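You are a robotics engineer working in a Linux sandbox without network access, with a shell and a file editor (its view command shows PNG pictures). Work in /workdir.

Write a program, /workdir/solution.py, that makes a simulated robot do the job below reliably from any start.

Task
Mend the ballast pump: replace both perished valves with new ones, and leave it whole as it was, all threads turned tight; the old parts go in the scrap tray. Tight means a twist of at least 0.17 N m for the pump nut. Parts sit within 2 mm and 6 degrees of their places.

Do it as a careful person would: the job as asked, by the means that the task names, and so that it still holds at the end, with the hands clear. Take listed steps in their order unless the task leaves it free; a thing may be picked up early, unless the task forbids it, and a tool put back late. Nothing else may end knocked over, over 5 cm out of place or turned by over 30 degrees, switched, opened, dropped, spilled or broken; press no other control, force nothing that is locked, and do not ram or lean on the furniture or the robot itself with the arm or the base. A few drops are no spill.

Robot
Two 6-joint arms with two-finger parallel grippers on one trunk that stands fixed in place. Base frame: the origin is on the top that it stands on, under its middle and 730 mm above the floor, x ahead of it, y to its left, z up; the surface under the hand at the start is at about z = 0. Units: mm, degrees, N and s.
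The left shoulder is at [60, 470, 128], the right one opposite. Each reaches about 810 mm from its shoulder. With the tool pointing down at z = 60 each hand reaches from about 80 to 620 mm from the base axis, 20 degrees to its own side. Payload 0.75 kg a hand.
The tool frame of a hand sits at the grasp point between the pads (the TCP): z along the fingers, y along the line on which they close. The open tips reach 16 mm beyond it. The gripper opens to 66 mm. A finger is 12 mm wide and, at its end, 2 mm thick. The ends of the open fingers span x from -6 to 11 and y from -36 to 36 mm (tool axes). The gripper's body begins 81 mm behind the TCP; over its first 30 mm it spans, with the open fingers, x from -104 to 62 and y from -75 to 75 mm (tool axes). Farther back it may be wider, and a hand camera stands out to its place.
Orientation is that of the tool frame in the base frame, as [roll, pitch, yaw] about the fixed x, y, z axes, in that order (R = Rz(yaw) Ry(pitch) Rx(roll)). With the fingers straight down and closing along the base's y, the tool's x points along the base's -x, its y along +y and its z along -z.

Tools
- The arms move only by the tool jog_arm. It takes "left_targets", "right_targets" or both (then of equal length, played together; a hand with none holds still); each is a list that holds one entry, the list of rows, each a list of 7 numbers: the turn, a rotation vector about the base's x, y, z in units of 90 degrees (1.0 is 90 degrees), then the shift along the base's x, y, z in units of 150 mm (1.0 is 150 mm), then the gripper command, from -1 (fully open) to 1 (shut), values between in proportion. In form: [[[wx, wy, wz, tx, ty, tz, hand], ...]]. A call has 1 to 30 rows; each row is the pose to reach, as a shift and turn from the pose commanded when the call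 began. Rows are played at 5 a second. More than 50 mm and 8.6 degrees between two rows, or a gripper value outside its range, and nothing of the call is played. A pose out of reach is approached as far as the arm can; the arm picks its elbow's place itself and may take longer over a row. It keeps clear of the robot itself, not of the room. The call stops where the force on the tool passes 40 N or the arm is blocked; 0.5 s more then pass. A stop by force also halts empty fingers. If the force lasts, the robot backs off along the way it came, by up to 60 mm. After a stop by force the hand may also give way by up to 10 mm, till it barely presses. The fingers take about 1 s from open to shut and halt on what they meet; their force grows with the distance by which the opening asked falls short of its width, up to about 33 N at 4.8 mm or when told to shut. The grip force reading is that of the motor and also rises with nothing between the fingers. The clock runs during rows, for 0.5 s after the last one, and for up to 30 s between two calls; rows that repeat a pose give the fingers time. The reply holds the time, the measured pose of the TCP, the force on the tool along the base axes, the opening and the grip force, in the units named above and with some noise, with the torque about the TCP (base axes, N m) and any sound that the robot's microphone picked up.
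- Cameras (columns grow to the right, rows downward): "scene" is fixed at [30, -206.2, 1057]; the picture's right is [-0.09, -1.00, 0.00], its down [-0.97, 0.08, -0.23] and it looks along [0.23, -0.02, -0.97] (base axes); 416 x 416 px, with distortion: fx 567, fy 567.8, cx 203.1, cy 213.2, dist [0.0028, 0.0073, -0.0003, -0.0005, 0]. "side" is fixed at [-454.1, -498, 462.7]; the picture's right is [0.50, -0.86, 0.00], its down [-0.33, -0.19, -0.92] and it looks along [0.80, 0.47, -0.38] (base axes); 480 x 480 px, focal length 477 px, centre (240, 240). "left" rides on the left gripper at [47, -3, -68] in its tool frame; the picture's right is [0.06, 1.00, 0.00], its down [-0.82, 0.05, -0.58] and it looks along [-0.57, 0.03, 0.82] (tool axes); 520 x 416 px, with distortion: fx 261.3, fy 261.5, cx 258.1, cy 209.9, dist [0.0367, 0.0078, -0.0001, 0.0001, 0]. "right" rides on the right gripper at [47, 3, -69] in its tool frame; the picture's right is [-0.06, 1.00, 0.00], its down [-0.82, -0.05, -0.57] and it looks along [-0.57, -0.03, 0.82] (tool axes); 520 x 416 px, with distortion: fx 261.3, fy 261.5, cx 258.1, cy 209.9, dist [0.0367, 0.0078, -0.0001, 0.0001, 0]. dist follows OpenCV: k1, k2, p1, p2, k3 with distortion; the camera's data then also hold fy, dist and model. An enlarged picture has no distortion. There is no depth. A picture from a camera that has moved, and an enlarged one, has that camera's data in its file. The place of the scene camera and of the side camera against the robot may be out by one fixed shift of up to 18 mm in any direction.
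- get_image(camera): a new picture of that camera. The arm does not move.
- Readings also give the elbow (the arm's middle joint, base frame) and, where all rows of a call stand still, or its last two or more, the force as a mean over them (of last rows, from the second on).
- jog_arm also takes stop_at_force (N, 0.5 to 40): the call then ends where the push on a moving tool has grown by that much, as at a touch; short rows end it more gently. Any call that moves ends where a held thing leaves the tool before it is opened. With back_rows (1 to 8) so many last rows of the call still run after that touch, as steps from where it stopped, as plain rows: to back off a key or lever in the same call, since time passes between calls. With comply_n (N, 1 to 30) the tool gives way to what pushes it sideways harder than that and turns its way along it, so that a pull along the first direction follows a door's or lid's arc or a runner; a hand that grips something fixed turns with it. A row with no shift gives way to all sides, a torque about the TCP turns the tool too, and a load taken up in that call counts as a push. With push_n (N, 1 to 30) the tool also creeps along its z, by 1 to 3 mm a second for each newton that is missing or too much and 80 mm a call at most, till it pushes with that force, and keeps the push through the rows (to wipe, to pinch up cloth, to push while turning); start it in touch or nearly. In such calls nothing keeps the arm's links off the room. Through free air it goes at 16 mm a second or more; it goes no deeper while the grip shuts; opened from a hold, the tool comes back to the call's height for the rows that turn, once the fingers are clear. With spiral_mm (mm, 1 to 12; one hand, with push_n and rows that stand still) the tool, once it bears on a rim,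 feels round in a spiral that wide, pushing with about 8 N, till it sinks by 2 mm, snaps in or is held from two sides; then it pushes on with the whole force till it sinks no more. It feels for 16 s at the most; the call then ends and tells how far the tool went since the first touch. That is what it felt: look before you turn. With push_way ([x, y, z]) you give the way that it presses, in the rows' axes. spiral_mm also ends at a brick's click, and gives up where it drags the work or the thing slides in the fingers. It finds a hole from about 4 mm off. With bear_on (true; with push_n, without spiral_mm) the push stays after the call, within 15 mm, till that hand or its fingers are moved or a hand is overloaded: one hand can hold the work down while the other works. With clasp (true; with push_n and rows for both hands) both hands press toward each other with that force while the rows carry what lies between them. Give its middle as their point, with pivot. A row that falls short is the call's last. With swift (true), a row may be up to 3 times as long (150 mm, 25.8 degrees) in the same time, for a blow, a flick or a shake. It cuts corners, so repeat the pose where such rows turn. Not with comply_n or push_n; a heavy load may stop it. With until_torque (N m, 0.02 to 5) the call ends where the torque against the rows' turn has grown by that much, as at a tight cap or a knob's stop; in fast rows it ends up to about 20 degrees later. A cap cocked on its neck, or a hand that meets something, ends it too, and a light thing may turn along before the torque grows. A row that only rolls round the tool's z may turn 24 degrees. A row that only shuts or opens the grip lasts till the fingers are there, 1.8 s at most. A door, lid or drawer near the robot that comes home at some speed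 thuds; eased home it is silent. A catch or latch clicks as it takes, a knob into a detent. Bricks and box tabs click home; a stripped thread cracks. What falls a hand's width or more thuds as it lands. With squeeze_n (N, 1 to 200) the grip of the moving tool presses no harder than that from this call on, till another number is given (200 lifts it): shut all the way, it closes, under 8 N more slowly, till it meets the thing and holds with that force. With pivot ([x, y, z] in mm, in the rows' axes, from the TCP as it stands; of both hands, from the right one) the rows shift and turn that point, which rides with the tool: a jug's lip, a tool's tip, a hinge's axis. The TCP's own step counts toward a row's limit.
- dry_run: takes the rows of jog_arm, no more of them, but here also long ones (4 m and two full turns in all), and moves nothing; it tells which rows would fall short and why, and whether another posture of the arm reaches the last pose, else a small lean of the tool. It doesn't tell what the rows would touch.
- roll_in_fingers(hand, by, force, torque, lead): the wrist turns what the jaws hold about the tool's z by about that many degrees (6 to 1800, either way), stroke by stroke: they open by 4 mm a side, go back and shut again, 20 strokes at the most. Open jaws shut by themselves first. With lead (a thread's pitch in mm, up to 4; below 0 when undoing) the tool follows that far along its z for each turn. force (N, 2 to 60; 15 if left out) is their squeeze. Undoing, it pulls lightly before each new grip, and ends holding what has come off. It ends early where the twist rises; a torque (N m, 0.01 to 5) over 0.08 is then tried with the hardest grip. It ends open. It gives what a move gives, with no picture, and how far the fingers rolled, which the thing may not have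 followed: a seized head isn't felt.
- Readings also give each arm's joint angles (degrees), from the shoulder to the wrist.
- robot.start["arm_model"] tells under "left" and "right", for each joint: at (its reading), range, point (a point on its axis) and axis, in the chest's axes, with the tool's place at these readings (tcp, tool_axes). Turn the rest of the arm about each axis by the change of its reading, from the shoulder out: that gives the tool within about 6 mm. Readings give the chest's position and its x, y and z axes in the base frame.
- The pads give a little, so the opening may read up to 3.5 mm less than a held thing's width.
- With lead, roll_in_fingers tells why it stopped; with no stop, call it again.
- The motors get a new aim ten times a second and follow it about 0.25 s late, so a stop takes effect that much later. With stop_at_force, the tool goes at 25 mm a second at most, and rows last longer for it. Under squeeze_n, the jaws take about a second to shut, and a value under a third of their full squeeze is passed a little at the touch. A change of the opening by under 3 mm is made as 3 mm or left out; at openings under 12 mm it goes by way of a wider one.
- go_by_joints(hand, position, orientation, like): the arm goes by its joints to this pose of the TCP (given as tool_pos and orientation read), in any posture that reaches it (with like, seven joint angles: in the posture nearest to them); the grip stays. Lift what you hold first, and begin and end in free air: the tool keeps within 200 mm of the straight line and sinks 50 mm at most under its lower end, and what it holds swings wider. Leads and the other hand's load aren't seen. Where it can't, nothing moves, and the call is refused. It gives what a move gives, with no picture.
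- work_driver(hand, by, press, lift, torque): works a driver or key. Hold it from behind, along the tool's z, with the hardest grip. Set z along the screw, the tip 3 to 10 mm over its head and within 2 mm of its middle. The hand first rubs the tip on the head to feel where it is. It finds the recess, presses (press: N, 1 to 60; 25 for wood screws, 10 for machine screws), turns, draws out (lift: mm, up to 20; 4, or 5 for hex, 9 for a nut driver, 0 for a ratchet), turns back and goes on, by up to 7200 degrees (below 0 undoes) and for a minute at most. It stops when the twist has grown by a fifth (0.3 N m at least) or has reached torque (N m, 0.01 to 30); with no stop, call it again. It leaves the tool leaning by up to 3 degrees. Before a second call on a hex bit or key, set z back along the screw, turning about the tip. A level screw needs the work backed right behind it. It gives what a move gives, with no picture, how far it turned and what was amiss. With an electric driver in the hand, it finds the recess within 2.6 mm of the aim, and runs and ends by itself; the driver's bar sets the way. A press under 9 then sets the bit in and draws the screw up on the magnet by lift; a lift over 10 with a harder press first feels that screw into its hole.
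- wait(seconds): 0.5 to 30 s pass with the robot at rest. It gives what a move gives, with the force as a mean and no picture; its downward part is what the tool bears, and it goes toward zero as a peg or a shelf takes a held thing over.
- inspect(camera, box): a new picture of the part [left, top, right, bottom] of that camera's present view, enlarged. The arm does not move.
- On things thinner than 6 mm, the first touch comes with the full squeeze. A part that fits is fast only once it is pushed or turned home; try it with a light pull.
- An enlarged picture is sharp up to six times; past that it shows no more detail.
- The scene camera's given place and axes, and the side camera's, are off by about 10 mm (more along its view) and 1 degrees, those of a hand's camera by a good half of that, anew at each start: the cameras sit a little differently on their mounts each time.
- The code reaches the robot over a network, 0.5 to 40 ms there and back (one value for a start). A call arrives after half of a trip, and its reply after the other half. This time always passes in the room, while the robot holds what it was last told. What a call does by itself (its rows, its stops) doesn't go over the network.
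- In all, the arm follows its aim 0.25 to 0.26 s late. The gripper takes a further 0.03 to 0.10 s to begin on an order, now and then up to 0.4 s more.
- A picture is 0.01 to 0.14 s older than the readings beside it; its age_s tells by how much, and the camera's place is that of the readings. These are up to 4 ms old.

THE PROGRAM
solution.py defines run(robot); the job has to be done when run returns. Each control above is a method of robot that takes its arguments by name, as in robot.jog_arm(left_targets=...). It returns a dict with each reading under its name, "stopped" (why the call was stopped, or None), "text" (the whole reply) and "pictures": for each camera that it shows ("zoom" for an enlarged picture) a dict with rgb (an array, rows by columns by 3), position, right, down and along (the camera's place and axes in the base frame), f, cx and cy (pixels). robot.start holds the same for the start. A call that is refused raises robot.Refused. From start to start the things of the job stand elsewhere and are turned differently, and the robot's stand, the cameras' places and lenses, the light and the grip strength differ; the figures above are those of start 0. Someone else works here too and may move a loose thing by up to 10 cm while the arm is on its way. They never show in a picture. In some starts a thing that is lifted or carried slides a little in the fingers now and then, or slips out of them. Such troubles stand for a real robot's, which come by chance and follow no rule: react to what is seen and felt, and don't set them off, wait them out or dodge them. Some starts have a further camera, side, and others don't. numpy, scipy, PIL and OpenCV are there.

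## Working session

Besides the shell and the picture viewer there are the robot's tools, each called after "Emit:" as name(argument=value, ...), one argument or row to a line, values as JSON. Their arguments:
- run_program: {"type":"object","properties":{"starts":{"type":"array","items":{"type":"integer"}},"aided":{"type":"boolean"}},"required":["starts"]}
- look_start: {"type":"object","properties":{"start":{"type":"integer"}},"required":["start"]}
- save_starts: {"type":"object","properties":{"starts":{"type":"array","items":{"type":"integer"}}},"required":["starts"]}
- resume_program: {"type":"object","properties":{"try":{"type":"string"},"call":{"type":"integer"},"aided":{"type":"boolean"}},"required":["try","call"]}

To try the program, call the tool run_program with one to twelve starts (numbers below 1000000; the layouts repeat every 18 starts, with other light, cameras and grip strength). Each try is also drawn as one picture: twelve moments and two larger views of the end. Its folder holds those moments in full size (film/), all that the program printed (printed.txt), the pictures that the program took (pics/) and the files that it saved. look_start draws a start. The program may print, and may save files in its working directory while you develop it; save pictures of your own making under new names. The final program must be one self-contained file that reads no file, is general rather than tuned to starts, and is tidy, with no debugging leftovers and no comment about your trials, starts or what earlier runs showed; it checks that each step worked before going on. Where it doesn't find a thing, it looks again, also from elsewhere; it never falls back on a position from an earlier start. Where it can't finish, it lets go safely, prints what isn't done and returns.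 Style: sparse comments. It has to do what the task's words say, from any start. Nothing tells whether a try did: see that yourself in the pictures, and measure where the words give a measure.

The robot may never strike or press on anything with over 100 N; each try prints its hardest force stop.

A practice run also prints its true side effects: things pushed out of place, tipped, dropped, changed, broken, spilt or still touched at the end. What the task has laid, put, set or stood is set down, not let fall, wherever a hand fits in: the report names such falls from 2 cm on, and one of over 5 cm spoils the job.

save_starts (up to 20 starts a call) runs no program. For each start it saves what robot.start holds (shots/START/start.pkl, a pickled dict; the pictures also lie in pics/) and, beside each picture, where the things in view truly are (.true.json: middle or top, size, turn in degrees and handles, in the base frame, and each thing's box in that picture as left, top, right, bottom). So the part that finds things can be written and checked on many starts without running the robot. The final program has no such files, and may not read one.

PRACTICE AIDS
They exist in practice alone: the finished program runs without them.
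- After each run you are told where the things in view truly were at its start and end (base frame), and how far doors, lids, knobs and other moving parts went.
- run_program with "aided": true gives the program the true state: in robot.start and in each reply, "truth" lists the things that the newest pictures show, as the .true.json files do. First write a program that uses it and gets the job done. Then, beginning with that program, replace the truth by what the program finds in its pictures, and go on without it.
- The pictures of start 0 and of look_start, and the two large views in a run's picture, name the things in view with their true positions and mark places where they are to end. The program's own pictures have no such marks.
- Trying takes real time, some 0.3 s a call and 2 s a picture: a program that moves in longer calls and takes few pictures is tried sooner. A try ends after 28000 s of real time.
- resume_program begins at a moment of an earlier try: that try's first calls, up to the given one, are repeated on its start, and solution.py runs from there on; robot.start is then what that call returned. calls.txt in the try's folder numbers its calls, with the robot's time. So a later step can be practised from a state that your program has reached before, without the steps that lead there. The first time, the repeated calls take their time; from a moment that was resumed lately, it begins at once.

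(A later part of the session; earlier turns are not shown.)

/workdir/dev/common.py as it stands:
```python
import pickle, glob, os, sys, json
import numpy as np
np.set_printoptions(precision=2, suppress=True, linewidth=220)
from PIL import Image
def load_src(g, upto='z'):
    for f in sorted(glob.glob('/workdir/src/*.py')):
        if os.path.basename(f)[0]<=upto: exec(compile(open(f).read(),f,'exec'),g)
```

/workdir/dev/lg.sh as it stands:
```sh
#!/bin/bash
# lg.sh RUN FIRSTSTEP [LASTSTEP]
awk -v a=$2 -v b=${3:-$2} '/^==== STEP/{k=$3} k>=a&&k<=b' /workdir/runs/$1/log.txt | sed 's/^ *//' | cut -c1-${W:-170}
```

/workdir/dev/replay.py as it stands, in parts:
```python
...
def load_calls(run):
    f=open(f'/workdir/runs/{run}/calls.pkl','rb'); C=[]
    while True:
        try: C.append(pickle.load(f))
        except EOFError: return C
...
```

```bash
cd /workdir && cat dev/show.py; dev/lg.sh 032_start111 7 8 | sed -n '1,/EXAM #403/p' | grep -A14 '> descend' | cut -c1-190 | head -70
```

```text
"""python3 dev/show.py RUN call... : montage of logged pictures -> /tmp/show.png"""
import sys; sys.path.insert(0,'/workdir/dev')
from replay import *
C=load_calls(sys.argv[1]); ims=[]
for a in sys.argv[2:]:
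    r=decoded(C[int(a)][2]); im=list(r['pictures'].values())[0]['rgb'].copy(); im=cv2.resize(im,(520,416)); cv2.putText(im,a,(5,25),0,0.8,(255,255,0),2); ims.append(im)
while len(ims)%min(3,len(ims)): ims.append(ims[0]*0)
n=min(3,len(ims)); Image.fromarray(np.vstack([np.hstack(ims[i:i+n]) for i in range(0,len(ims),n)])).save('/tmp/show.png')
> descend
#312 568.4s [-177.0 -154.3 35.7] t[-0.0 -0.4] y179.3 j6 90.8/90.4 F [0.4 1.3 4.6] T 0.00 w 35.0 0.0  
#313 569.5s [-176.3 -155.8 37.0] t[-0.5 -0.1] y179.0 j6 90.1/90.3 F [-0.8 6.6 -2.6] T -0.05 w 35.0 0.0  
> lower
#314 570.9s [-176.8 -156.0 30.4] t[-0.3 -0.4] y178.9 j6 90.6/90.9 F [0.6 0.9 3.6] T -0.05 w 35.0 0.1  
#315 572.2s [-177.6 -155.9 25.4] t[-0.3 -0.4] y178.9 j6 90.9/90.9 F [0.0 -0.3 4.3] T 0.01 w 35.0 0.0  
#316 573.5s [-177.6 -156.1 19.4] t[-0.3 -0.3] y178.9 j6 90.9/90.8 F [0.0 0.8 3.5] T -0.07 w 35.0 0.0  
#317 574.7s [-177.0 -155.9 18.3] t[-0.3 -0.3] y178.8 j6 90.9/90.8 F [-0.5 0.8 2.3] T -0.06 w 35.0 0.0  
= reach_for clamp bar upside down bench [34.4 -254.1 -0.6] t[0.0 -0.0] y-90.1  cpu 2.0 
> close_on clamp bar
#318 575.8s [-177.0 -155.9 18.2] t[-0.2 -0.3] y179.1 j6 90.7/90.8 F [0.9 2.1 1.2] T 0.03 w 18.9 33.3  
= close_on clamp bar upside down bench [34.4 -254.1 -0.6] t[0.0 -0.0] y-90.1  cpu 0.0 
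#319 577.3s [-176.4 -156.0 27.6] t[-0.2 -0.0] y179.2 j6 90.4/90.5 F [0.6 1.2 -6.1] T -0.01 w 18.9 33.6  
= take clamp bar upside down hand [3.4 0.0 16.8] t[0.0 0.0] y-90.0  cpu 2.0 
> set_down clamp bar
--
> descend
#341 614.1s [-5.9 -285.7 33.6] t[15.6 -28.2] y-60.4 j6 -41.1/-40.8 F [0.2 2.5 2.9] T -0.04 w 35.0 0.0  
> lower
!! right hand out of reach, approached as far as the arm can: row 2 (row 2: the arm would meet the robot's body; short by 5.0 mm and 0.0 degrees)
#342 615.0s [-5.8 -285.3 33.0] t[15.6 -28.0] y-60.4 j6 -41.1/-39.8 F [-0.6 0.4 3.0] T 0.00 w 35.0 0.0  
!! right hand out of reach, approached as far as the arm can: row 3 (row 3: the arm would meet the robot's body; short by 7.0 mm and 0.0 degrees)
#343 616.2s [-5.8 -285.9 32.6] t[15.5 -28.1] y-60.4 j6 -41.0/-38.8 F [-1.3 1.4 4.8] T 0.02 w 35.0 0.1  
!! right hand out of reach, approached as far as the arm can: row 5 (row 5: the arm would meet the robot's body; short by 6.0 mm and 0.0 degrees)
#344 617.7s [-5.5 -286.1 32.8] t[15.6 -28.1] y-60.2 j6 -41.1/-37.8 F [-1.2 0.5 2.8] T 0.01 w 35.0 0.1  
#345 618.9s [-5.5 -286.3 32.6] t[15.6 -28.1] y-60.2 j6 -41.1/-37.7 F [-1.0 0.6 2.4] T -0.02 w 35.0 0.1  
!! right hand out of reach, approached as far as the arm can: row 1 (row 1: the arm would meet the robot's body; short by 14.0 mm and 3.0 degrees)
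#346 619.6s [-5.6 -286.4 32.5] t[15.6 -28.1] y-60.1 j6 -41.1/-36.9 F [-0.7 0.8 3.5] T 0.00 w 35.0 0.1  
!! right hand out of reach, approached as far as the arm can: row 1 (row 1: the arm would meet the robot's body; short by 5.0 mm and 1.0 degrees)
#347 620.3s [-5.7 -286.3 32.5] t[15.6 -28.1] y-60.1 j6 -41.1/-36.9 F [-1.8 0.6 3.1] T -0.02 w 35.0 0.0  
#348 621.5s [-5.8 -286.5 32.4] t[15.6 -28.2] y-60.1 j6 -41.1/-36.9 F [0.3 1.6 3.3] T 0.02 w 35.0 0.1  
--
> descend
#371 655.8s [-55.1 -181.7 50.3] t[0.0 -3.0] y-123.0 j6 2.0/-2.8 F [1.1 0.6 4.4] T -0.05 w 56.8 0.1  
#372 656.9s [-55.0 -181.8 49.8] t[0.0 -3.1] y-123.0 j6 2.0/-2.8 F [0.1 0.4 3.5] T -0.00 w 56.8 0.0  
#373 658.0s [-55.3 -182.1 49.6] t[0.0 -3.1] y-123.0 j6 2.0/-2.8 F [0.8 0.0 3.5] T -0.02 w 56.8 0.1  
#374 659.2s [-55.4 -182.3 49.4] t[-0.0 -3.1] y-123.0 j6 2.0/-2.8 F [-0.4 -0.5 2.9] T -0.05 w 56.8 0.0  
#375 660.3s [-55.5 -182.5 49.3] t[-0.0 -3.2] y-123.0 j6 2.0/-2.8 F [0.0 -0.5 2.6] T -0.02 w 56.8 0.1  
#376 661.4s [-55.4 -182.6 49.0] t[0.0 -3.2] y-123.0 j6 2.0/-2.8 F [-0.4 -0.7 3.7] T -0.03 w 56.8 0.1  
#377 662.6s [-55.5 -182.7 48.8] t[-0.0 -3.2] y-123.0 j6 2.0/-2.8 F [0.4 -1.2 2.8] T -0.01 w 56.8 0.0  
#378 663.7s [-55.5 -182.8 48.8] t[-0.0 -3.2] y-123.0 j6 2.0/-2.8 F [-0.2 -0.7 2.8] T 0.01 w 56.8 0.0  
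#379 664.9s [-55.6 -182.9 48.6] t[-0.0 -3.2] y-123.0 j6 2.0/-2.8 F [-0.4 -1.5 3.7] T -0.03 w 56.8 0.0  
#380 666.0s [-55.6 -183.0 48.5] t[-0.0 -3.3] y-123.0 j6 2.0/-2.8 F [-0.6 -0.4 2.2] T -0.00 w 56.8 0.1  
> lower
#381 667.9s [-54.6 -181.1 43.7] t[0.2 -3.1] y-122.8 j6 2.1/-2.8 F [1.1 0.8 3.1] T 0.03 w 56.8 0.1  
#382 669.9s [-54.2 -181.8 38.4] t[0.2 -3.4] y-122.9 j6 2.3/-2.8 F [0.5 1.3 2.7] T 0.03 w 56.8 0.1  
#383 671.8s [-55.2 -182.2 32.1] t[0.2 -3.1] y-123.1 j6 2.6/-2.8 F [-0.4 1.3 2.8] T 0.03 w 56.8 0.0  
```

```bash
cd /workdir && dev/lg.sh 032_start120 4 | sed -n '1,/EXAM #289/p' | grep -v '^fit' | sed -n '/> take/,/> recover/p' | cut -c1-200; python3 dev/show.py 032_start120 267 280 282; grep -n "^27[6-9]\|^ *27[6-9]" runs/032_start120/calls.txt | cut -c1-300
```

```text
> take pump head
> reach_for pump head
> best_grasp pump head
= best_grasp pump head upright pump [0.0 0.0 59.0] t[0.0 0.0] y0.0  cpu 0.0 
#262 482.6s [-0.2 1.4 152.9] t[-0.2 -0.5] y-90.1 j6 -32.9/-33.1 F [-5.9 -7.8 -3.1] T -0.02 w 57.0 0.0  
> see_pump
#264 484.1s [0.9 3.6 111.8] t[-0.2 -0.2] y-89.9 j6 -33.1/-33.1 F [1.5 2.1 4.4] T 0.00 w 57.0 0.1  
> see_pump
> descend
#266 485.4s [-0.3 3.6 96.8] t[-0.0 0.0] y-89.9 j6 -32.9/-32.8 F [1.7 0.9 2.8] T 0.01 w 57.0 0.1  
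> lower
#267 486.8s [-0.4 3.5 93.0] t[0.0 0.1] y-89.9 j6 -32.9/-32.7 F [0.6 1.5 3.1] T -0.03 w 57.0 0.1  
#268 488.1s [-0.7 3.2 87.2] t[0.0 0.1] y-89.9 j6 -32.9/-32.7 F [0.8 0.9 3.6] T -0.01 w 57.0 0.1  
#269 489.4s [-0.5 3.5 81.4] t[-0.0 0.1] y-89.9 j6 -32.9/-32.7 F [0.9 1.0 3.3] T -0.03 w 57.0 0.0  
= reach_for pump head upright pump [0.0 0.0 59.0] t[0.0 0.0] y0.0  cpu 0.4 
> close_on pump head
#270 491.1s [-0.4 3.6 80.9] t[0.1 0.2] y-89.9 j6 -32.9/-32.9 F [2.3 4.9 2.9] T -0.01 w 41.2 33.2  
= close_on pump head upright pump [0.0 0.0 59.0] t[0.0 0.0] y0.0  cpu 0.0 
#271 492.6s [-0.5 3.4 86.1] t[-0.1 -0.2] y-89.8 j6 -32.9/-32.7 F [1.4 1.1 -5.7] T 0.04 w 41.2 32.7  
#272 494.4s [-0.2 3.4 96.2] t[-0.2 -0.3] y-89.9 j6 -32.9/-32.7 F [0.2 -0.9 -4.9] T -0.00 w 41.2 32.6  
#273 496.1s [-0.3 3.1 105.5] t[-0.1 -0.3] y-89.9 j6 -32.9/-32.7 F [0.1 1.8 -6.9] T 0.02 w 41.2 33.0  
#274 497.8s [-0.1 3.4 115.7] t[-0.2 -0.4] y-89.9 j6 -32.9/-32.7 F [-0.2 0.6 -6.0] T 0.01 w 41.2 33.0  
#275 499.6s [-0.1 3.3 126.0] t[-0.2 -0.4] y-89.8 j6 -33.0/-32.7 F [-0.1 0.2 -6.3] T 0.01 w 41.2 33.0  
#276 501.1s [-0.2 3.2 129.9] t[-0.2 -0.4] y-89.8 j6 -33.0/-32.7 F [-0.8 -0.4 -5.8] T 0.02 w 41.2 32.4  
= take pump head upright hand [3.7 -0.0 21.9] t[0.0 0.0] y-90.0  cpu 0.5 
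> set_down pump head
#277 502.1s [-0.6 2.6 132.2] t[-0.2 -0.4] y-89.8 j6 -33.0/-32.7 F [0.0 -0.2 -5.7] T 0.01 w 41.2 32.3  
!! heard: thud
!! heard: thud
#279 505.5s [-48.0 -76.5 133.4] t[-0.7 -0.7] y-106.2 j6 -17.6/-4.9 F [-0.8 -0.7 -3.9] T -0.01 w 0.0 25.2  stopped in row 8 (right hand): the held thing left the tool; the
TROUBLE in set_down the arm was stopped: stopped in row 8 (right hand): the held thing left the tool; the commanded pose is now the measured one
TROUBLE in park the arm was stopped: stopped in row 8 (right hand): the held thing left the tool; the commanded pose is now the measured one
> recover
276:276 501.1 s jog_arm
277:277 502.1 s jog_arm
278:278 504.8 s jog_arm
279:279 505.5 s go_by_jointsTraceback (most recent call last):
  File "/workdir/dev/show.py", line 6, in <module>
    r=decoded(C[int(a)][2]); im=list(r['pictures'].values())[0]['rgb'].copy(); im=cv2.resize(im,(520,416)); cv2.putText(im,a,(5,25),0,0.8,(255,255,0),2); ims.append(im)
                                ~~~~~~~~~~~~~~~~~~~~~~~~~~~~^^^
IndexError: list index out of range
```

```bash
cd /workdir && dev/lg.sh 032_start13 7 | sed -n '/EXAM #620/,/EXAM #661/p' | cut -c1-170 | head -48; grep -n "get_image" runs/032_start13/calls.txt | awk -F: '$1>610 && $1<665' | tr '\n' ' '
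```

```text
EXAM #620 pump head near [106 -183 0] -> ('on edge', 'bench', '[103.7 -182.3 21.0] t[0.0 0.0] y-89.7') [([106.0, -183.0, 30.0], -1.0, 90)] cpu 13
> park pump head
> choose_spot pump head
> plan_parking
> plan_spot pump head
= plan_spot pump head on edge bench [103.7 -182.3 0.0] t[0.0 0.0] y-89.7  cpu 4.0 
#621 1132.9s [-89.3 35.8 191.5] t[-0.1 -0.7] y-120.3 j6 10.2/10.1 F [-4.0 -8.8 -4.4] T 0.01 w 66.0 0.1  
= choose_spot pump head on edge bench [103.7 -182.3 0.0] t[0.0 0.0] y-89.7  cpu 4.6 
> take pump head
> reach_for pump head
> best_grasp pump head
= best_grasp pump head on edge bench [103.7 -182.3 0.0] t[0.0 0.0] y-89.7  cpu 0.2 
#623 1136.5s [-210.0 -83.9 162.7] t[-0.5 0.4] y179.3 j6 83.0/83.0 F [0.5 7.2 1.5] T 0.02 w 37.0 0.1  
#624 1138.1s [-212.5 -86.0 119.9] t[-0.3 -0.2] y179.6 j6 83.3/83.0 F [0.5 0.8 3.2] T -0.02 w 37.0 0.0  
> locate pump head
fit #625 white share 0.00 n 0 d [-0.5 -0.0 -0.0 0.0 -0.0 -0.4] at [103.7 -181.8 -0.0] t[-0.0 0.0] y-90.1
> spot_in pump head
fit #625 white share 0.00 n 0 d [1.5 0.0 0.0 0.0 0.0 -0.4] at [112.3 -181.8 0.0] t[-0.0 -0.0] y-90.1
= spot_in pump head on edge bench [103.7 -182.3 0.0] t[0.0 0.0] y-89.7 False cpu 0.5 [([106.0, -183.0, 30.0], -1.0, 90)]
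> look_again pump head
#626 1140.3s [-212.5 -85.8 153.6] t[-0.2 0.0] y180.0 j6 83.0/83.0 F [-0.6 0.0 -4.8] T -0.05 w 37.0 0.0  
#627 1142.7s [-253.5 -84.0 243.5] t[-0.2 -0.2] y179.6 j6 91.6/91.6 F [0.9 -0.7 -3.8] T -0.02 w 37.0 0.0  
> spot_in pump head
fit #628 white share 1.00 n 58 d [0.8 -3.8 0.5 0.0 -0.0 -0.3] at [104.0 -180.7 0.5] t[-0.0 0.0] y-89.9
fit #628 white share 0.00 n 0 d [0.0 0.0 0.0 0.0 0.0 0.0] at [213.3 136.2 0.0] t[0.0 0.0] y0.3
= spot_in pump head on edge bench [104.0 -180.7 0.0] t[0.0 0.0] y-89.9 True cpu 0.8 [([106.0, -183.0, 30.0], -1.0, 90)]
= look_again pump head on edge bench [104.0 -180.7 0.0] t[0.0 0.0] y-89.9  cpu 0.9 
= locate pump head on edge bench [104.0 -180.7 0.0] t[0.0 0.0] y-89.9 False cpu 1.5 [([106.0, -183.0, 30.0], -1.0, 90)]
> best_grasp pump head
= best_grasp pump head on edge bench [104.0 -180.7 0.0] t[0.0 0.0] y-89.9  cpu 0.2 
#629 1145.9s [-211.2 -83.7 157.6] t[-0.2 -0.2] y179.5 j6 83.3/83.1 F [0.5 -2.5 1.7] T -0.02 w 37.0 0.2  
#630 1147.5s [-209.9 -83.8 121.1] t[-0.2 0.1] y179.3 j6 83.2/83.1 F [-0.7 0.2 1.9] T -0.01 w 37.0 0.0  
> locate pump head
fit #631 white share 0.00 n 0 d [1.4 0.0 0.0 0.0 0.0 -0.2] at [104.0 -182.1 0.0] t[-0.0 -0.0] y-90.2
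> spot_in pump head
fit #631 white share 0.00 n 0 d [1.2 0.0 0.0 0.0 0.0 -0.2] at [108.6 -182.2 0.0] t[-0.0 -0.0] y-90.1
= spot_in pump head on edge bench [104.0 -180.7 0.0] t[0.0 0.0] y-89.9 False cpu 0.5 [([106.0, -183.0, 30.0], -1.0, 90)]
> look_again pump head
#632 1149.5s [-209.6 -84.4 154.5] t[-0.4 -0.4] y179.5 j6 82.9/83.1 F [-0.6 0.2 -4.6] T 0.00 w 37.0 0.1  
#633 1151.9s [-253.9 -80.9 243.0] t[-0.2 0.1] y179.2 j6 92.2/92.2 F [0.4 0.9 -3.7] T 0.04 w 37.0 0.0  
> spot_in pump head
fit #634 white share 1.00 n 58 d [0.5 -4.0 0.5 0.0 -0.0 -0.1] at [104.1 -180.8 0.5] t[-0.0 0.0] y-90.0
fit #634 white share 0.00 n 0 d [0.0 0.0 0.0 0.0 0.0 0.0] at [214.5 126.7 0.0] t[0.0 0.0] y0.1
= spot_in pump head on edge bench [104.1 -180.8 0.0] t[0.0 -0.0] y-90.0 True cpu 0.8 [([106.0, -183.0, 30.0], -1.0, 90)]
= look_again pump head on edge bench [104.1 -180.8 0.0] t[0.0 -0.0] y-90.0  cpu 0.9 
= locate pump head on edge bench [104.1 -180.8 0.0] t[0.0 -0.0] y-90.0 False cpu 1.5 [([106.0, -183.0, 30.0], -1.0, 90)]
> best_grasp pump head
= best_grasp pump head on edge bench [104.1 -180.8 0.0] t[0.0 -0.0] y-90.0  cpu 0.2 
614:614 1100.6 s get_image 616:616 1104.0 s get_image 618:618 1107.4 s get_image 620:620 1110.8 s get_image 622:622 1132.9 s get_image 625:625 1138.1 s get_image 628:628 1142.7 s get_image 631:631 1147.5 s get_image 634:634 1152.0 s get_image 637:637 1156.8 s get_image 640:640 1161.4 s get_image 643:643 1166.2 s get_image 646:646 1170.6 s get_image 649:649 1175.2 s get_image 652:652 1179.6 s get_image 655:655 1183.8 s get_image 657:657 1187.2 s get_image 659:659 1190.6 s get_image 661:661 1194.0 s get_image 
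```

```bash
cd /workdir && python3 dev/show.py 032_start13 625 628 655 657 659 661
```

```text
(no output)
```

View /tmp/show.png

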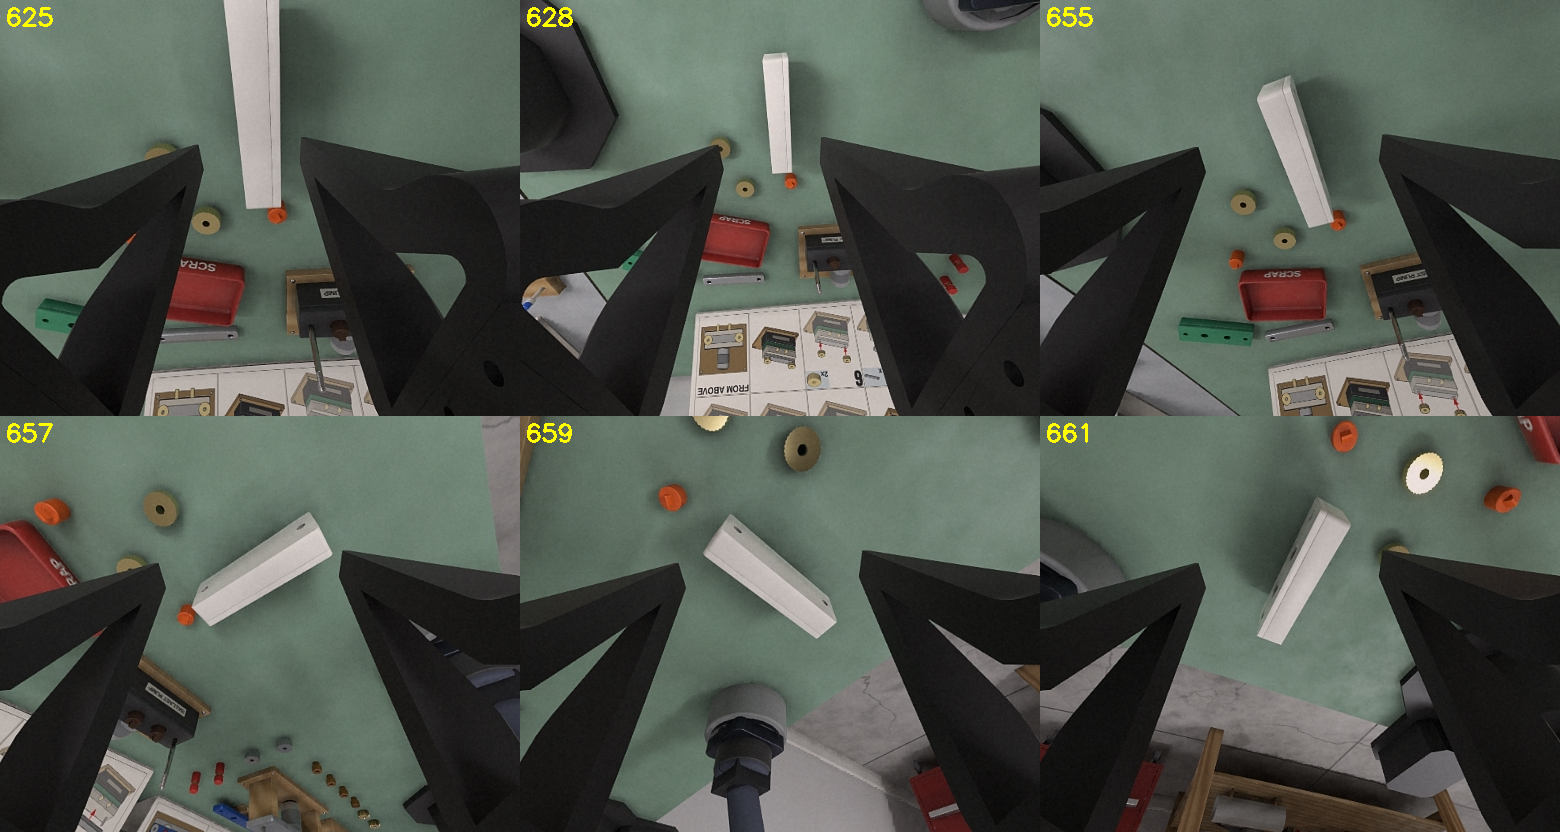

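```bash
cd /workdir && for a in "032_start112 6" "032_start117 6" "032_start110 3"; do echo == $a; dev/lg.sh $a | sed -n '/> tip/,/SLID FAILED/p' | cut -c1-170 | head -22; done; dev/lg.sh 032_start117 8 | sed -n '/EXAM #630/,/EXAM #726/p' | grep -v "^fit\|^>\|^=" | cut -c1-150
```

```text
== 032_start112 6
> tip clamp bar
> take clamp bar
> reach_for clamp bar
#316 541.7s [107.4 -191.2 156.5] t[-0.0 -1.1] y-91.4 j6 -52.0/-52.1 F [-0.1 0.7 -4.7] T -0.05 w 34.8 0.1  
#317 543.6s [109.7 -182.6 155.2] t[-1.3 -31.7] y-91.3 j6 -37.7/-37.6 F [-4.3 -5.2 -1.0] T 0.03 w 34.8 0.1  
#318 545.5s [109.7 -183.0 92.0] t[-1.1 -32.1] y-91.4 j6 -33.6/-33.5 F [0.9 1.6 2.2] T 0.02 w 34.8 0.1  
> locate clamp bar
fit #319 steel share 1.00 n 88 d [-0.9 0.8 -0.7 0.0 -0.0 0.1] at [323.9 -279.3 -0.7] t[-0.0 -0.0] y0.3
> spot_in clamp bar
fit #319 steel share 1.00 n 88 d [0.7 1.0 -0.7 0.0 -0.0 -0.0] at [323.9 -279.3 -0.7] t[-0.0 -0.0] y0.3
fit #319 steel share 0.47 n 25 d [4.4 0.0 -0.0 0.0 0.0 -1.3] at [435.0 -375.4 -0.0] t[0.0 0.0] y58.9
= spot_in clamp bar upside down bench [323.9 -279.3 -0.7] t[0.0 0.0] y0.3 False cpu 0.8 [([329.0, -291.0, 5.0], -91.0, 0)]
= locate clamp bar upside down bench [323.9 -279.3 -0.7] t[0.0 0.0] y0.3 True cpu 1.1 [([329.0, -291.0, 5.0], -91.0, 0)]
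#320 548.0s [108.5 -182.9 45.5] t[-0.9 -32.1] y-91.1 j6 -30.8/-30.6 F [2.1 2.0 2.3] T -0.00 w 34.8 0.0  
> locate clamp bar
fit #321 steel share 0.00 n 0 d [1.8 -0.1 0.0 -0.0 0.0 0.9] at [325.7 -279.4 0.0] t[0.0 0.0] y1.2
> spot_in clamp bar
fit #321 steel share 0.86 n 30 d [-0.1 -4.1 -0.9 -0.1 -0.1 -1.0] at [330.6 -375.4 -0.9] t[-0.1 0.1] y-0.7
fit #321 steel share 0.49 n 34 d [-2.5 -0.0 -0.1 -0.0 0.0 2.2] at [395.5 -314.5 -0.1] t[0.0 0.0] y-7.5
= spot_in clamp bar upside down bench [330.6 -375.4 0.0] t[0.0 0.0] y-0.7 True cpu 0.8 [([333.0, -389.0, 5.0], -92.0, 0)]
= locate clamp bar upside down bench [330.6 -375.4 0.0] t[0.0 0.0] y-0.7 False cpu 1.0 [([333.0, -389.0, 5.0], -92.0, 0)]
TROUBLE in reach_for the clamp bar does not stay in its place
== 032_start117 6
> tip valve plate
> take valve plate
> reach_for valve plate
#347 577.5s [5.9 -228.0 157.1] t[-0.1 -0.1] y-90.5 j6 -67.1/-67.2 F [0.3 0.4 -4.3] T -0.02 w 57.3 0.1  
#348 579.6s [10.7 -222.4 155.7] t[-1.4 -32.1] y-90.9 j6 -42.8/-42.4 F [-3.8 -5.5 -2.9] T 0.02 w 57.3 0.0  
#349 581.5s [10.1 -219.4 96.1] t[-0.7 -32.2] y-91.0 j6 -37.3/-37.1 F [0.3 1.1 2.9] T 0.02 w 57.3 0.1  
> locate valve plate
fit #350 green share 1.00 n 102 d [-1.7 -0.6 -1.0 -0.0 0.0 0.1] at [274.7 -376.5 -1.0] t[0.0 0.0] y-0.1
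> spot_in valve plate
fit #350 green share 1.00 n 102 d [-0.3 1.7 -1.0 -0.0 0.0 0.0] at [274.7 -376.5 -1.0] t[0.0 0.0] y-0.1
= spot_in valve plate upside down bench [274.7 -376.5 -1.0] t[0.0 0.0] y-0.1 False cpu 0.5 [([279.0, -382.0, 7.0], -91.0, 0)]
= locate valve plate upside down bench [274.7 -376.5 -1.0] t[0.0 0.0] y-0.1 True cpu 0.9 [([279.0, -382.0, 7.0], -91.0, 0)]
#351 583.7s [8.5 -225.4 49.1] t[-0.4 -32.2] y-90.9 j6 -33.5/-33.2 F [1.4 1.8 2.8] T 0.01 w 57.3 0.0  
#352 584.9s [6.6 -224.1 46.7] t[-0.8 -32.5] y-90.6 j6 -33.3/-33.1 F [-3.8 -5.0 1.0] T 0.01 w 57.3 0.0  
#353 586.0s [7.3 -221.9 48.1] t[-1.2 -32.0] y-90.8 j6 -33.8/-33.4 F [-1.3 -1.4 -5.1] T -0.02 w 57.3 0.0  
#354 587.1s [7.8 -223.5 48.4] t[-0.8 -31.9] y-90.8 j6 -33.7/-32.9 F [4.6 4.7 -2.1] T 0.00 w 57.3 0.0  
> locate valve plate
fit #355 green share 0.00 n 0 d [0.0 0.0 0.0 0.0 0.0 -0.0] at [274.7 -376.5 0.0] t[-0.0 -0.0] y-0.1
> spot_in valve plate
fit #355 green share 0.91 n 72 d [-8.0 4.3 -1.4 -0.0 0.0 -11.9] at [240.8 -417.4 -1.4] t[0.0 0.0] y-2.1
= spot_in valve plate upside down bench [240.8 -417.4 0.0] t[0.0 0.0] y-2.1 True cpu 0.5 [([245.0, -422.0, 7.0], -93.0, 0)]
= locate valve plate upside down bench [240.8 -417.4 0.0] t[0.0 0.0] y-2.1 False cpu 0.8 [([245.0, -422.0, 7.0], -93.0, 0)]
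== 032_start110 3
> tip nut
> take nut
> reach_for nut
#231 426.0s [-163.4 -87.8 154.2] t[-0.0 -0.6] y-89.6 j6 -12.9/-12.7 F [0.5 1.8 -4.6] T -0.04 w 35.2 0.0  
#232 428.2s [-163.6 -80.2 158.2] t[-0.1 -31.8] y-90.4 j6 -7.7/-7.5 F [-1.1 -7.7 -3.2] T 0.05 w 35.2 0.2  
#233 430.1s [-163.0 -80.4 95.3] t[-0.1 -32.0] y-90.1 j6 -6.7/-6.5 F [-0.7 0.9 3.4] T -0.03 w 35.2 0.0  
> locate nut
fit #234 brass share 0.15 n 4 d [4.3 6.8 -0.0 -0.0 0.0 0.0] at [149.3 -177.3 -0.0] t[0.0 0.0] y0.0
> spot_in nut
= spot_in nut upside down bench [144.9 -184.1 0.1] t[0.0 0.0] y-0.0 False cpu 0.1 [([155.0, -187.0, 7.0], 127.0, 0), ([118.0, -91.0, 7.0], 103.0, 0)]
> look_again nut
#235 432.3s [-163.1 -79.3 149.9] t[-0.3 -32.6] y-90.0 j6 -7.8/-7.9 F [-0.2 -0.6 -3.7] T 0.01 w 35.2 0.0  
#236 434.9s [-163.7 -131.3 244.5] t[0.4 0.5] y-90.0 j6 -15.1/-15.2 F [1.8 6.5 3.9] T -0.03 w 35.2 0.1  
> spot_in nut
= spot_in nut upside down bench [144.9 -184.1 0.1] t[0.0 0.0] y-0.0 False cpu 0.1 [([155.0, -187.0, 7.0], 127.0, 0), ([118.0, -91.0, 7.0], 103.0, 0)]
#238 437.6s [-163.7 -216.5 241.5] t[0.0 1.0] y-90.1 j6 -24.7/-24.6 F [3.2 2.9 2.5] T -0.02 w 35.2 0.0  
> spot_in nut
fit #239 brass share 0.78 n 14 d [-0.0 -0.1 -0.1 -0.0 0.0 -7.8] at [142.8 -181.8 -0.1] t[0.0 0.0] y-7.8
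= spot_in nut upside down bench [142.8 -181.8 0.0] t[0.0 0.0] y-7.8 True cpu 0.1 [([155.0, -187.0, 7.0], 127.0, 0), ([118.0, -91.0, 7.0], 103.0, 0)]
= look_again nut upside down bench [142.8 -181.8 0.0] t[0.0 0.0] y-7.8  cpu 0.5 
= locate nut upside down bench [142.8 -181.8 0.0] t[0.0 0.0] y-7.8 False cpu 0.6 [([155.0, -187.0, 7.0], 127.0, 0), ([118.0, -91.0, 7.0], 103.0, 0)]
TROUBLE in reach_for the nut does not stay in its place
EXAM #630 valve plate near [261 -366 0] -> ('on end', 'bench', '[263.0 -362.7 55.0] t[0.0 0.0] y0.9') [([266.0, -370.0, 55.0], -90.0, 90)] cpu 24
#631 1149.9s [20.7 -199.5 155.6] t[0.1 -17.7] y118.7 j6 103.0/102.8 F [-4.4 -3.6 -2.6] T -0.03 w 57.5 0.1  
#632 1155.2s [10.5 -203.3 156.0] t[0.3 -30.1] y-175.3 j6 42.7/42.9 F [-2.6 -2.9 -1.6] T 0.01 w 57.5 0.1  
#633 1160.6s [-1.1 -205.4 155.2] t[-0.2 -41.1] y-113.5 j6 -19.0/-19.1 F [-3.9 -5.5 -0.3] T -0.01 w 57.5 0.2  
#634 1163.2s [-3.4 -207.4 183.3] t[-0.5 -43.6] y-89.5 j6 -37.7/-37.5 F [-1.9 -2.3 -0.6] T 0.00 w 57.5 0.0  
#636 1165.4s [-7.2 -209.7 141.2] t[1.9 -43.9] y-86.9 j6 -34.3/-33.6 F [0.8 1.7 2.1] T 0.02 w 57.5 0.0  
#638 1167.5s [-7.2 -209.9 125.8] t[0.6 -44.1] y-89.7 j6 -31.4/-31.2 F [-0.1 0.8 2.5] T 0.03 w 57.5 0.0  
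#639 1168.6s [-6.5 -210.5 124.6] t[-0.1 -44.1] y-89.5 j6 -31.7/-32.0 F [-3.8 -4.3 0.1] T -0.03 w 57.5 0.1  
#640 1169.9s [-5.6 -209.6 120.0] t[-0.0 -44.0] y-89.0 j6 -31.7/-31.5 F [1.4 1.1 3.4] T 0.07 w 57.5 0.1  
#641 1171.2s [-4.9 -209.0 115.4] t[0.2 -44.0] y-88.9 j6 -31.4/-30.9 F [0.1 0.4 10.7] T -0.05 w 57.5 0.0  
#642 1172.6s [-4.5 -209.1 114.9] t[0.2 -43.9] y-88.7 j6 -31.5/-30.4 F [-2.0 -4.9 19.5] T 0.13 w 57.5 0.1  
TROUBLE in descend the fingers met something
TROUBLE in reach_for the fingers met something
TROUBLE in take the fingers met something
TROUBLE in tip the fingers met something
TROUBLE in park the fingers met something
TROUBLE in mount the fingers met something
TROUBLE in put_back the fingers met something
#643 1173.7s [-4.8 -208.9 115.1] t[0.2 -43.8] y-88.6 j6 -31.6/-31.7 F [-1.1 -1.1 -1.7] T -0.03 w 57.5 0.0  
#644 1175.2s [-5.0 -208.7 155.6] t[0.0 -43.9] y-87.5 j6 -36.0/-35.6 F [0.0 -1.6 -4.4] T 0.00 w 57.5 0.1  
#645 1181.0s [-27.7 -209.1 157.6] t[-17.9 -30.8] y-160.0 j6 15.2/15.7 F [5.0 5.2 1.1] T 0.03 w 65.5 0.2  
#646 1184.6s [-49.9 -209.3 197.8] t[0.1 -0.2] y164.0 j6 50.4/50.6 F [3.9 3.0 3.0] T 0.04 w 65.5 0.0  
#648 1188.3s [-29.0 -260.4 191.2] t[-0.3 -0.1] y-121.0 j6 -41.4/-41.1 F [-4.4 -0.2 -3.9] T -0.01 w 65.5 0.1  
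#650 1189.4s [-28.7 -260.5 194.1] t[-0.3 -0.1] y-121.0 j6 -41.4/-41.1 F [1.7 0.7 -4.2] T 0.01 w 65.5 0.1  
#651 1192.8s [25.8 -252.5 157.6] t[-0.4 -0.3] y-45.8 j6 -118.9/-118.6 F [-5.5 -1.5 -3.0] T 0.00 w 65.5 0.2  
#653 1198.9s [29.8 -220.6 167.8] t[0.1 -0.0] y147.4 j6 54.3/54.5 F [0.2 -0.5 -5.1] T 0.00 w 65.5 0.0  
#654 1203.3s [33.0 -198.8 154.4] t[-0.4 -0.2] y32.6 j6 173.0/173.5 F [-3.0 -2.9 0.4] T 0.02 w 65.5 0.1  
EXAM #655 valve plate near [261 -366 -1] -> ('on end', 'bench', '[263.0 -362.3 55.0] t[0.0 0.0] y1.2') [([266.0, -370.0, 55.0], -90.0, 90)] cpu 19
#656 1230.3s [16.4 -218.7 158.4] t[0.6 -0.3] y-160.9 j6 4.7/4.2 F [6.2 1.8 1.5] T -0.01 w 65.5 0.1  
#657 1233.7s [5.8 -228.9 260.2] t[-0.3 -0.1] y-90.9 j6 -66.9/-66.8 F [0.0 0.6 -4.7] T -0.04 w 65.5 0.0  
#659 1236.1s [-3.3 -216.7 185.7] t[-0.8 -0.5] y-89.7 j6 -64.3/-63.5 F [0.8 0.2 -5.0] T -0.01 w 57.5 0.1  
#661 1238.3s [0.4 -211.6 144.5] t[0.2 0.0] y-91.8 j6 -61.5/-60.5 F [0.7 -0.9 3.5] T 0.02 w 57.5 0.0  
#662 1239.4s [-6.2 -213.9 140.7] t[-0.1 -0.2] y-92.2 j6 -60.8/-60.3 F [6.2 1.8 1.5] T 0.03 w 57.5 0.0  
#663 1240.5s [-5.1 -213.5 140.7] t[-0.2 -0.2] y-92.0 j6 -61.1/-60.9 F [-4.4 -2.0 -3.0] T -0.04 w 57.5 0.1  
#665 1242.5s [-2.8 -212.1 131.2] t[-0.3 0.1] y-90.0 j6 -63.4/-63.2 F [0.4 1.2 2.9] T -0.01 w 57.5 0.0  
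#666 1243.6s [-4.2 -214.4 129.2] t[-0.1 -0.1] y-90.1 j6 -63.3/-63.2 F [4.1 3.6 1.2] T -0.01 w 57.5 0.1  
#667 1245.0s [-5.7 -215.0 122.4] t[-0.1 -0.1] y-90.1 j6 -63.3/-63.3 F [0.9 1.2 3.7] T -0.03 w 57.5 0.1  
#668 1246.3s [-5.9 -215.1 115.9] t[-0.1 -0.1] y-90.1 j6 -63.3/-63.3 F [1.2 0.3 2.8] T -0.01 w 57.5 0.0  
#669 1247.6s [-5.2 -214.8 110.4] t[-0.1 -0.1] y-90.2 j6 -63.2/-63.3 F [0.1 0.3 3.7] T -0.01 w 57.5 0.2  
#670 1248.7s [-5.0 -214.9 109.6] t[-0.2 -0.2] y-90.2 j6 -63.2/-63.3 F [-3.0 -2.0 -1.3] T 0.03 w 57.5 0.0  
#671 1249.8s [-4.9 -214.8 109.8] t[-0.3 -0.2] y-89.9 j6 -63.5/-63.5 F [-1.9 -1.2 -1.4] T -0.01 w 57.5 0.1  
#672 1251.0s [-4.8 -214.5 110.0] t[-0.4 0.1] y-89.8 j6 -64.0/-63.3 F [-4.1 -1.4 -1.7] T 0.00 w 57.5 0.1  
#673 1252.6s [-4.8 -214.5 110.1] t[-0.4 0.1] y-89.8 j6 -64.0/-63.4 F [1.2 1.2 1.1] T 0.00 w 41.6 32.6  
#674 1254.1s [-5.2 -214.6 117.7] t[-0.4 -0.2] y-90.2 j6 -63.2/-62.6 F [0.2 0.5 -5.7] T -0.01 w 41.6 32.9  
#675 1255.5s [-7.4 -215.8 147.0] t[-0.4 -0.2] y-90.0 j6 -63.4/-62.6 F [-0.1 0.8 -5.3] T 0.00 w 41.6 33.3  
#676 1257.0s [10.3 -228.0 149.4] t[-0.5 -0.3] y-91.0 j6 -67.0/-66.3 F [-3.8 -1.2 -1.1] T -0.02 w 41.6 32.8  
#678 1258.3s [11.0 -227.5 140.0] t[-0.1 -0.1] y-91.0 j6 -66.9/-66.0 F [0.8 -0.1 3.1] T 0.04 w 41.6 33.1  
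#679 1259.4s [9.2 -225.8 138.8] t[-0.5 -0.3] y-91.0 j6 -66.4/-66.0 F [-0.4 -0.1 2.4] T -0.01 w 41.6 32.7  
#680 1261.0s [8.6 -227.6 129.9] t[-0.7 -0.4] y-91.2 j6 -66.5/-66.5 F [-0.8 2.0 3.6] T -0.06 w 41.6 33.0  
#681 1262.3s [8.9 -227.5 123.0] t[-0.7 -0.4] y-91.2 j6 -66.5/-66.5 F [0.3 0.0 3.0] T 0.01 w 41.6 32.8  
#682 1263.6s [9.3 -227.6 117.0] t[-0.7 -0.5] y-91.2 j6 -66.5/-66.5 F [0.8 0.1 2.9] T -0.00 w 41.6 33.0  
#683 1264.9s [9.6 -227.4 112.1] t[-0.8 -0.5] y-91.2 j6 -66.5/-66.5 F [1.5 0.8 3.2] T 0.02 w 41.6 32.4  
#684 1266.0s [9.1 -227.3 111.6] t[-0.8 -0.4] y-91.2 j6 -66.6/-66.5 F [4.7 3.0 -0.7] T -0.01 w 41.6 32.8  
#685 1267.2s [8.8 -227.6 109.9] t[-0.7 -0.3] y-91.2 j6 -66.6/-66.5 F [1.8 1.0 10.8] T 0.01 w 41.6 32.5  
#686 1268.3s [8.3 -227.8 109.4] t[-0.9 -0.4] y-91.2 j6 -66.6/-66.2 F [-2.1 -0.9 -1.6] T 0.00 w 57.5 0.1  
#687 1270.2s [7.8 -227.6 139.0] t[-1.1 -0.4] y-91.2 j6 -66.6/-66.2 F [-0.2 0.0 -4.9] T 0.07 w 57.5 0.1  
#689 1272.4s [7.3 -227.5 155.4] t[-1.1 -0.3] y-91.2 j6 -66.6/-66.2 F [0.7 0.2 -4.7] T 0.05 w 57.5 0.1  
#690 1275.0s [10.4 -217.7 183.2] t[-1.2 -44.0] y-91.7 j6 -38.7/-38.5 F [-3.8 -5.8 -1.4] T 0.00 w 57.5 0.1  
#692 1277.2s [5.5 -224.7 139.4] t[0.7 -43.9] y-88.0 j6 -36.2/-35.7 F [2.0 0.7 2.7] T 0.03 w 57.5 0.0  
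#693 1278.3s [5.5 -224.5 138.3] t[0.8 -44.1] y-88.7 j6 -35.5/-35.4 F [-3.6 -3.6 0.9] T 0.04 w 57.5 0.0  
#695 1280.2s [5.8 -223.2 128.6] t[1.8 -43.7] y-87.2 j6 -35.3/-34.9 F [1.0 1.7 2.8] T 0.03 w 57.5 0.0  
#696 1281.4s [4.6 -224.9 126.8] t[1.7 -43.9] y-87.3 j6 -35.0/-34.6 F [1.5 0.4 4.6] T 0.02 w 57.5 0.1  
#697 1282.7s [4.2 -223.5 121.7] t[2.0 -44.1] y-87.1 j6 -34.3/-34.1 F [0.3 0.3 3.0] T 0.02 w 57.5 0.1  
#698 1284.0s [4.2 -223.8 115.8] t[2.0 -44.1] y-87.2 j6 -33.6/-33.5 F [-0.9 1.8 2.8] T 0.01 w 57.5 0.0  
#699 1285.3s [4.9 -223.2 110.1] t[2.0 -44.0] y-87.1 j6 -33.2/-32.9 F [0.5 1.7 3.6] T 0.01 w 57.5 0.1  
#700 1286.5s [4.8 -223.4 109.9] t[2.0 -44.1] y-87.0 j6 -33.2/-32.9 F [-0.1 1.4 2.4] T 0.03 w 57.5 0.1  
#701 1287.6s [5.2 -225.3 108.5] t[1.6 -44.1] y-87.3 j6 -33.2/-32.9 F [-1.3 -1.8 2.1] T 0.01 w 57.5 0.0  
#702 1288.7s [5.2 -224.8 108.4] t[1.6 -44.0] y-87.4 j6 -33.1/-32.9 F [0.0 -1.8 -3.7] T 0.00 w 57.5 0.0  
#703 1290.3s [5.2 -224.4 108.6] t[1.7 -44.0] y-87.4 j6 -33.1/-32.8 F [-0.7 -0.3 0.0] T 0.06 w 42.0 33.0  
#704 1291.9s [4.6 -225.1 116.5] t[1.7 -43.9] y-87.4 j6 -33.9/-34.0 F [-0.8 -0.5 -5.9] T 0.00 w 42.0 32.9  
#705 1296.0s [6.7 -290.5 128.7] t[-1.8 36.3] y-87.9 j6 -129.4/-129.2 F [1.1 0.0 1.7] T -0.01 w 42.0 33.6  
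#706 1297.5s [8.5 -289.9 39.0] t[-1.6 36.8] y-88.0 j6 -143.7/-143.4 F [1.4 -0.2 2.7] T -0.01 w 42.0 32.5  
#707 1298.7s [6.6 -288.3 38.6] t[-1.7 36.7] y-87.8 j6 -143.7/-143.1 F [4.9 -3.5 -2.5] T 0.02 w 42.0 32.5  
#708 1300.0s [6.4 -288.1 31.7] t[-1.8 36.5] y-87.8 j6 -144.6/-144.6 F [0.1 -1.3 3.7] T -0.01 w 42.0 32.7  
#709 1301.4s [6.1 -288.3 28.5] t[-1.8 36.5] y-87.7 j6 -145.3/-145.4 F [0.5 -0.1 2.3] T 0.01 w 42.0 32.6  
#710 1302.7s [7.2 -288.5 23.5] t[-1.4 36.5] y-87.7 j6 -146.4/-146.1 F [1.9 -0.5 2.9] T 0.02 w 42.0 32.8  
#711 1303.8s [7.5 -287.9 22.0] t[-1.4 36.7] y-87.6 j6 -147.0/-146.7 F [-3.5 -0.2 5.4] T 0.07 w 42.0 32.9  
#712 1305.2s [8.1 -288.0 21.1] t[-0.9 36.8] y-87.4 j6 -147.8/-147.3 F [-1.5 -4.5 21.4] T 0.04 w 42.0 32.6  
#713 1306.3s [12.0 -288.6 21.8] t[0.0 36.9] y-87.7 j6 -147.9/-147.3 F [4.9 -1.1 0.1] T -0.06 w 56.3 0.1  
#714 1308.2s [11.6 -305.8 44.6] t[0.2 36.9] y-87.6 j6 -145.6/-144.9 F [0.4 1.5 -4.9] T -0.03 w 56.9 0.1  
#715 1311.0s [11.7 -305.8 156.4] t[0.2 36.9] y-87.9 j6 -129.1/-128.6 F [0.2 -0.3 -4.2] T 0.02 w 65.9 0.0  
#716 1316.6s [-15.3 -262.0 225.8] t[15.2 25.4] y-154.3 j6 -44.9/-44.8 F [4.1 -2.1 4.3] T -0.01 w 65.9 0.0  
#717 1320.9s [-39.5 -223.1 201.4] t[0.2 -0.1] y164.1 j6 45.1/45.3 F [-2.1 -3.1 -3.9] T 0.02 w 65.9 0.0  
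#718 1322.0s [-37.5 -223.1 195.5] t[-0.4 -0.0] y164.0 j6 44.6/44.8 F [1.1 -0.9 4.2] T 0.02 w 65.9 0.1  
#720 1325.8s [-18.4 -272.5 192.1] t[-0.3 -0.0] y-121.0 j6 -45.9/-45.9 F [-3.1 -0.3 -2.7] T -0.00 w 65.9 0.1  
#722 1329.3s [37.5 -268.4 156.8] t[-0.6 -0.3] y-46.0 j6 -122.9/-122.9 F [-2.3 -0.1 -1.1] T -0.02 w 65.9 0.0  
#724 1335.3s [41.9 -235.0 200.5] t[0.2 0.3] y147.7 j6 49.9/50.3 F [-4.5 -1.5 -2.1] T 0.00 w 65.9 0.1  
#725 1339.6s [44.8 -212.6 155.8] t[-0.3 -0.3] y29.6 j6 172.6/173.0 F [-5.9 -3.4 -2.9] T 0.01 w 65.9 0.1  
EXAM #726 valve plate near [272 -380 0] -> ('upside down', 'bench', '[270.9 -377.4 7.0] t[0.0 0.0] y3.5') [([274.0, -386.0, 7.0], 93.0, 180)] cpu 9
```

```bash
cd /workdir && cat dev/replay.py && python3 - <<'E'
import sys; sys.path.insert(0,'dev')
from replay import *
C=load_calls('032_start111')
print(C[0][2]['arm_model']['right']['range'])
for k in (340,341,342,346,348): print(k,C[k][2]['right_joint angles'],C[k][2]['right_tool_pos'],C[k][2]['right_elbow'])
print(C[342][2]['text'][:900])
C=load_calls('032_start112')
for k,c in enumerate(C):
    if 'out of reach' in c[2].get('text',''): print(k,c[2]['right_joint angles'],c[2]['right_tool_pos'],[l for l in c[2]['text'].split('\n') if 'out of reach' in l][0][:300])
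E
grep -l "out of reach, appr" runs/0[23]*/log.txt | wc -l;  grep -c "out of reach, appr" runs/03*/log.txt | grep -v ':0'
```

```text
"""python3 dev/replay.py RUN [step] [last] : run the current source on a logged try"""
import sys; sys.path.insert(0,'/workdir/dev')
from common import *
import cv2
def load_calls(run):
    f=open(f'/workdir/runs/{run}/calls.pkl','rb'); C=[]
    while True:
        try: C.append(pickle.load(f))
        except EOFError: return C
def decoded(r): return {**r,'pictures':{k:{**v,'rgb':cv2.imdecode(v['rgb'],1)} for k,v in r['pictures'].items()}}
class Done(BaseException): pass
class Replay:
    replay=True
    class Refused(Exception): pass
    def __init__(s,run,k=0): s.C=load_calls(run); s.k=k; s.start=decoded(s.C[0][2])
    def __getattr__(s,name):
        def f(**kw):
            if name=='go_by_joints' and not (s.k+1<len(s.C) and s.C[s.k+1][0]==name):
                j=min(s.k,len(s.C)-1)
                while s.C[j][0]!='jog_arm' and j>0: j-=1
                return decoded(s.C[j][2])
            while True:
                s.k+=1
                if s.k>=len(s.C): raise Done('log ended')
                if s.C[s.k][0]==name: return decoded(s.C[s.k][2])
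                if name=='jog_arm': s.k-=1; j=s.k; 
                if name=='jog_arm':
                    while s.C[j][0]!='jog_arm' and j>0: j-=1
                    return decoded(s.C[j][2])
        return f
def overlay(g,picture,fit,shape,path,scale=2):
    im=np.clip(picture.soft,0,255).astype(np.uint8); im=cv2.resize(im,None,fx=scale,fy=scale,interpolation=cv2.INTER_CUBIC)
    if hasattr(fit,'good') and len(fit.good)==len(fit.trace.points):
        for p,ok in zip(picture.pixels(g['carry'](fit.pose,fit.trace.points)),fit.good): cv2.circle(im,tuple(int(v) for v in p*scale),1,(0,255,0) if ok else (255,0,0),-1)
    cv2.putText(im,'%s %.2f %d'%(shape[0].paint,fit.share,fit.count),(5,40),0,0.8,(255,255,0),2)
    Image.fromarray(im).save(path)
def setup(g):
    g['LOGNAME']='/tmp/replay.txt'; load_src(g); exec(compile(open('/workdir/dev/wrap.py').read(),'/workdir/dev/wrap.py','exec'),g)
def job_at(g,run,step):
    R=Replay(run); P=g['Proxy'](R); job,n=g['load_job'](f'/workdir/runs/{run}/step{step}.pkl',P)
    first=min(int(f[4:-4]) for f in os.listdir(f'/workdir/runs/{run}') if f.startswith('step'))
    R.base=g['load_job'](f'/workdir/runs/{run}/step{first}.pkl',P)[1]*(first>0); R.k=n-R.base; P.n=n; g['_J'][0]=job; job.attempt=getattr(job,'attempt',0)
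    return job,R
if __name__=='__main__':
    g=globals(); setup(g); run_=sys.argv[1]; step=int(sys.argv[2]) if len(sys.argv)>2 else 0; last=int(sys.argv[3]) if len(sys.argv)>3 else step+1
    os.system('rm -rf /tmp/fits; mkdir -p /tmp/fits'); cnt=[0]
    job,R=job_at(g,run_,step)
    def ONFIT(f,p,shape,others): cnt[0]+=1; overlay(g,p,f,shape,f'/tmp/fits/{R.k+R.base:04d}_{cnt[0]:03d}.png')
    try:
        for k,(text,fn,args) in enumerate(job.steps()):
            if step<=k<last: say('==== STEP',k,text); fn(*args)
    except (Done,Trouble) as e: print('END',e)
[[-175.0, 175.0], [-104.0, 70.0], [0.0, 0.0], [2.0, 178.0], [-175.0, 175.0], [-105.0, 126.0], [-175.0, 175.0]]
5
runs/032_start111/log.txt:5
runs/032_start112/log.txt:5Traceback (most recent call last):
  File "<stdin>", line 5, in <module>
KeyError: 'right_joint angles'
```

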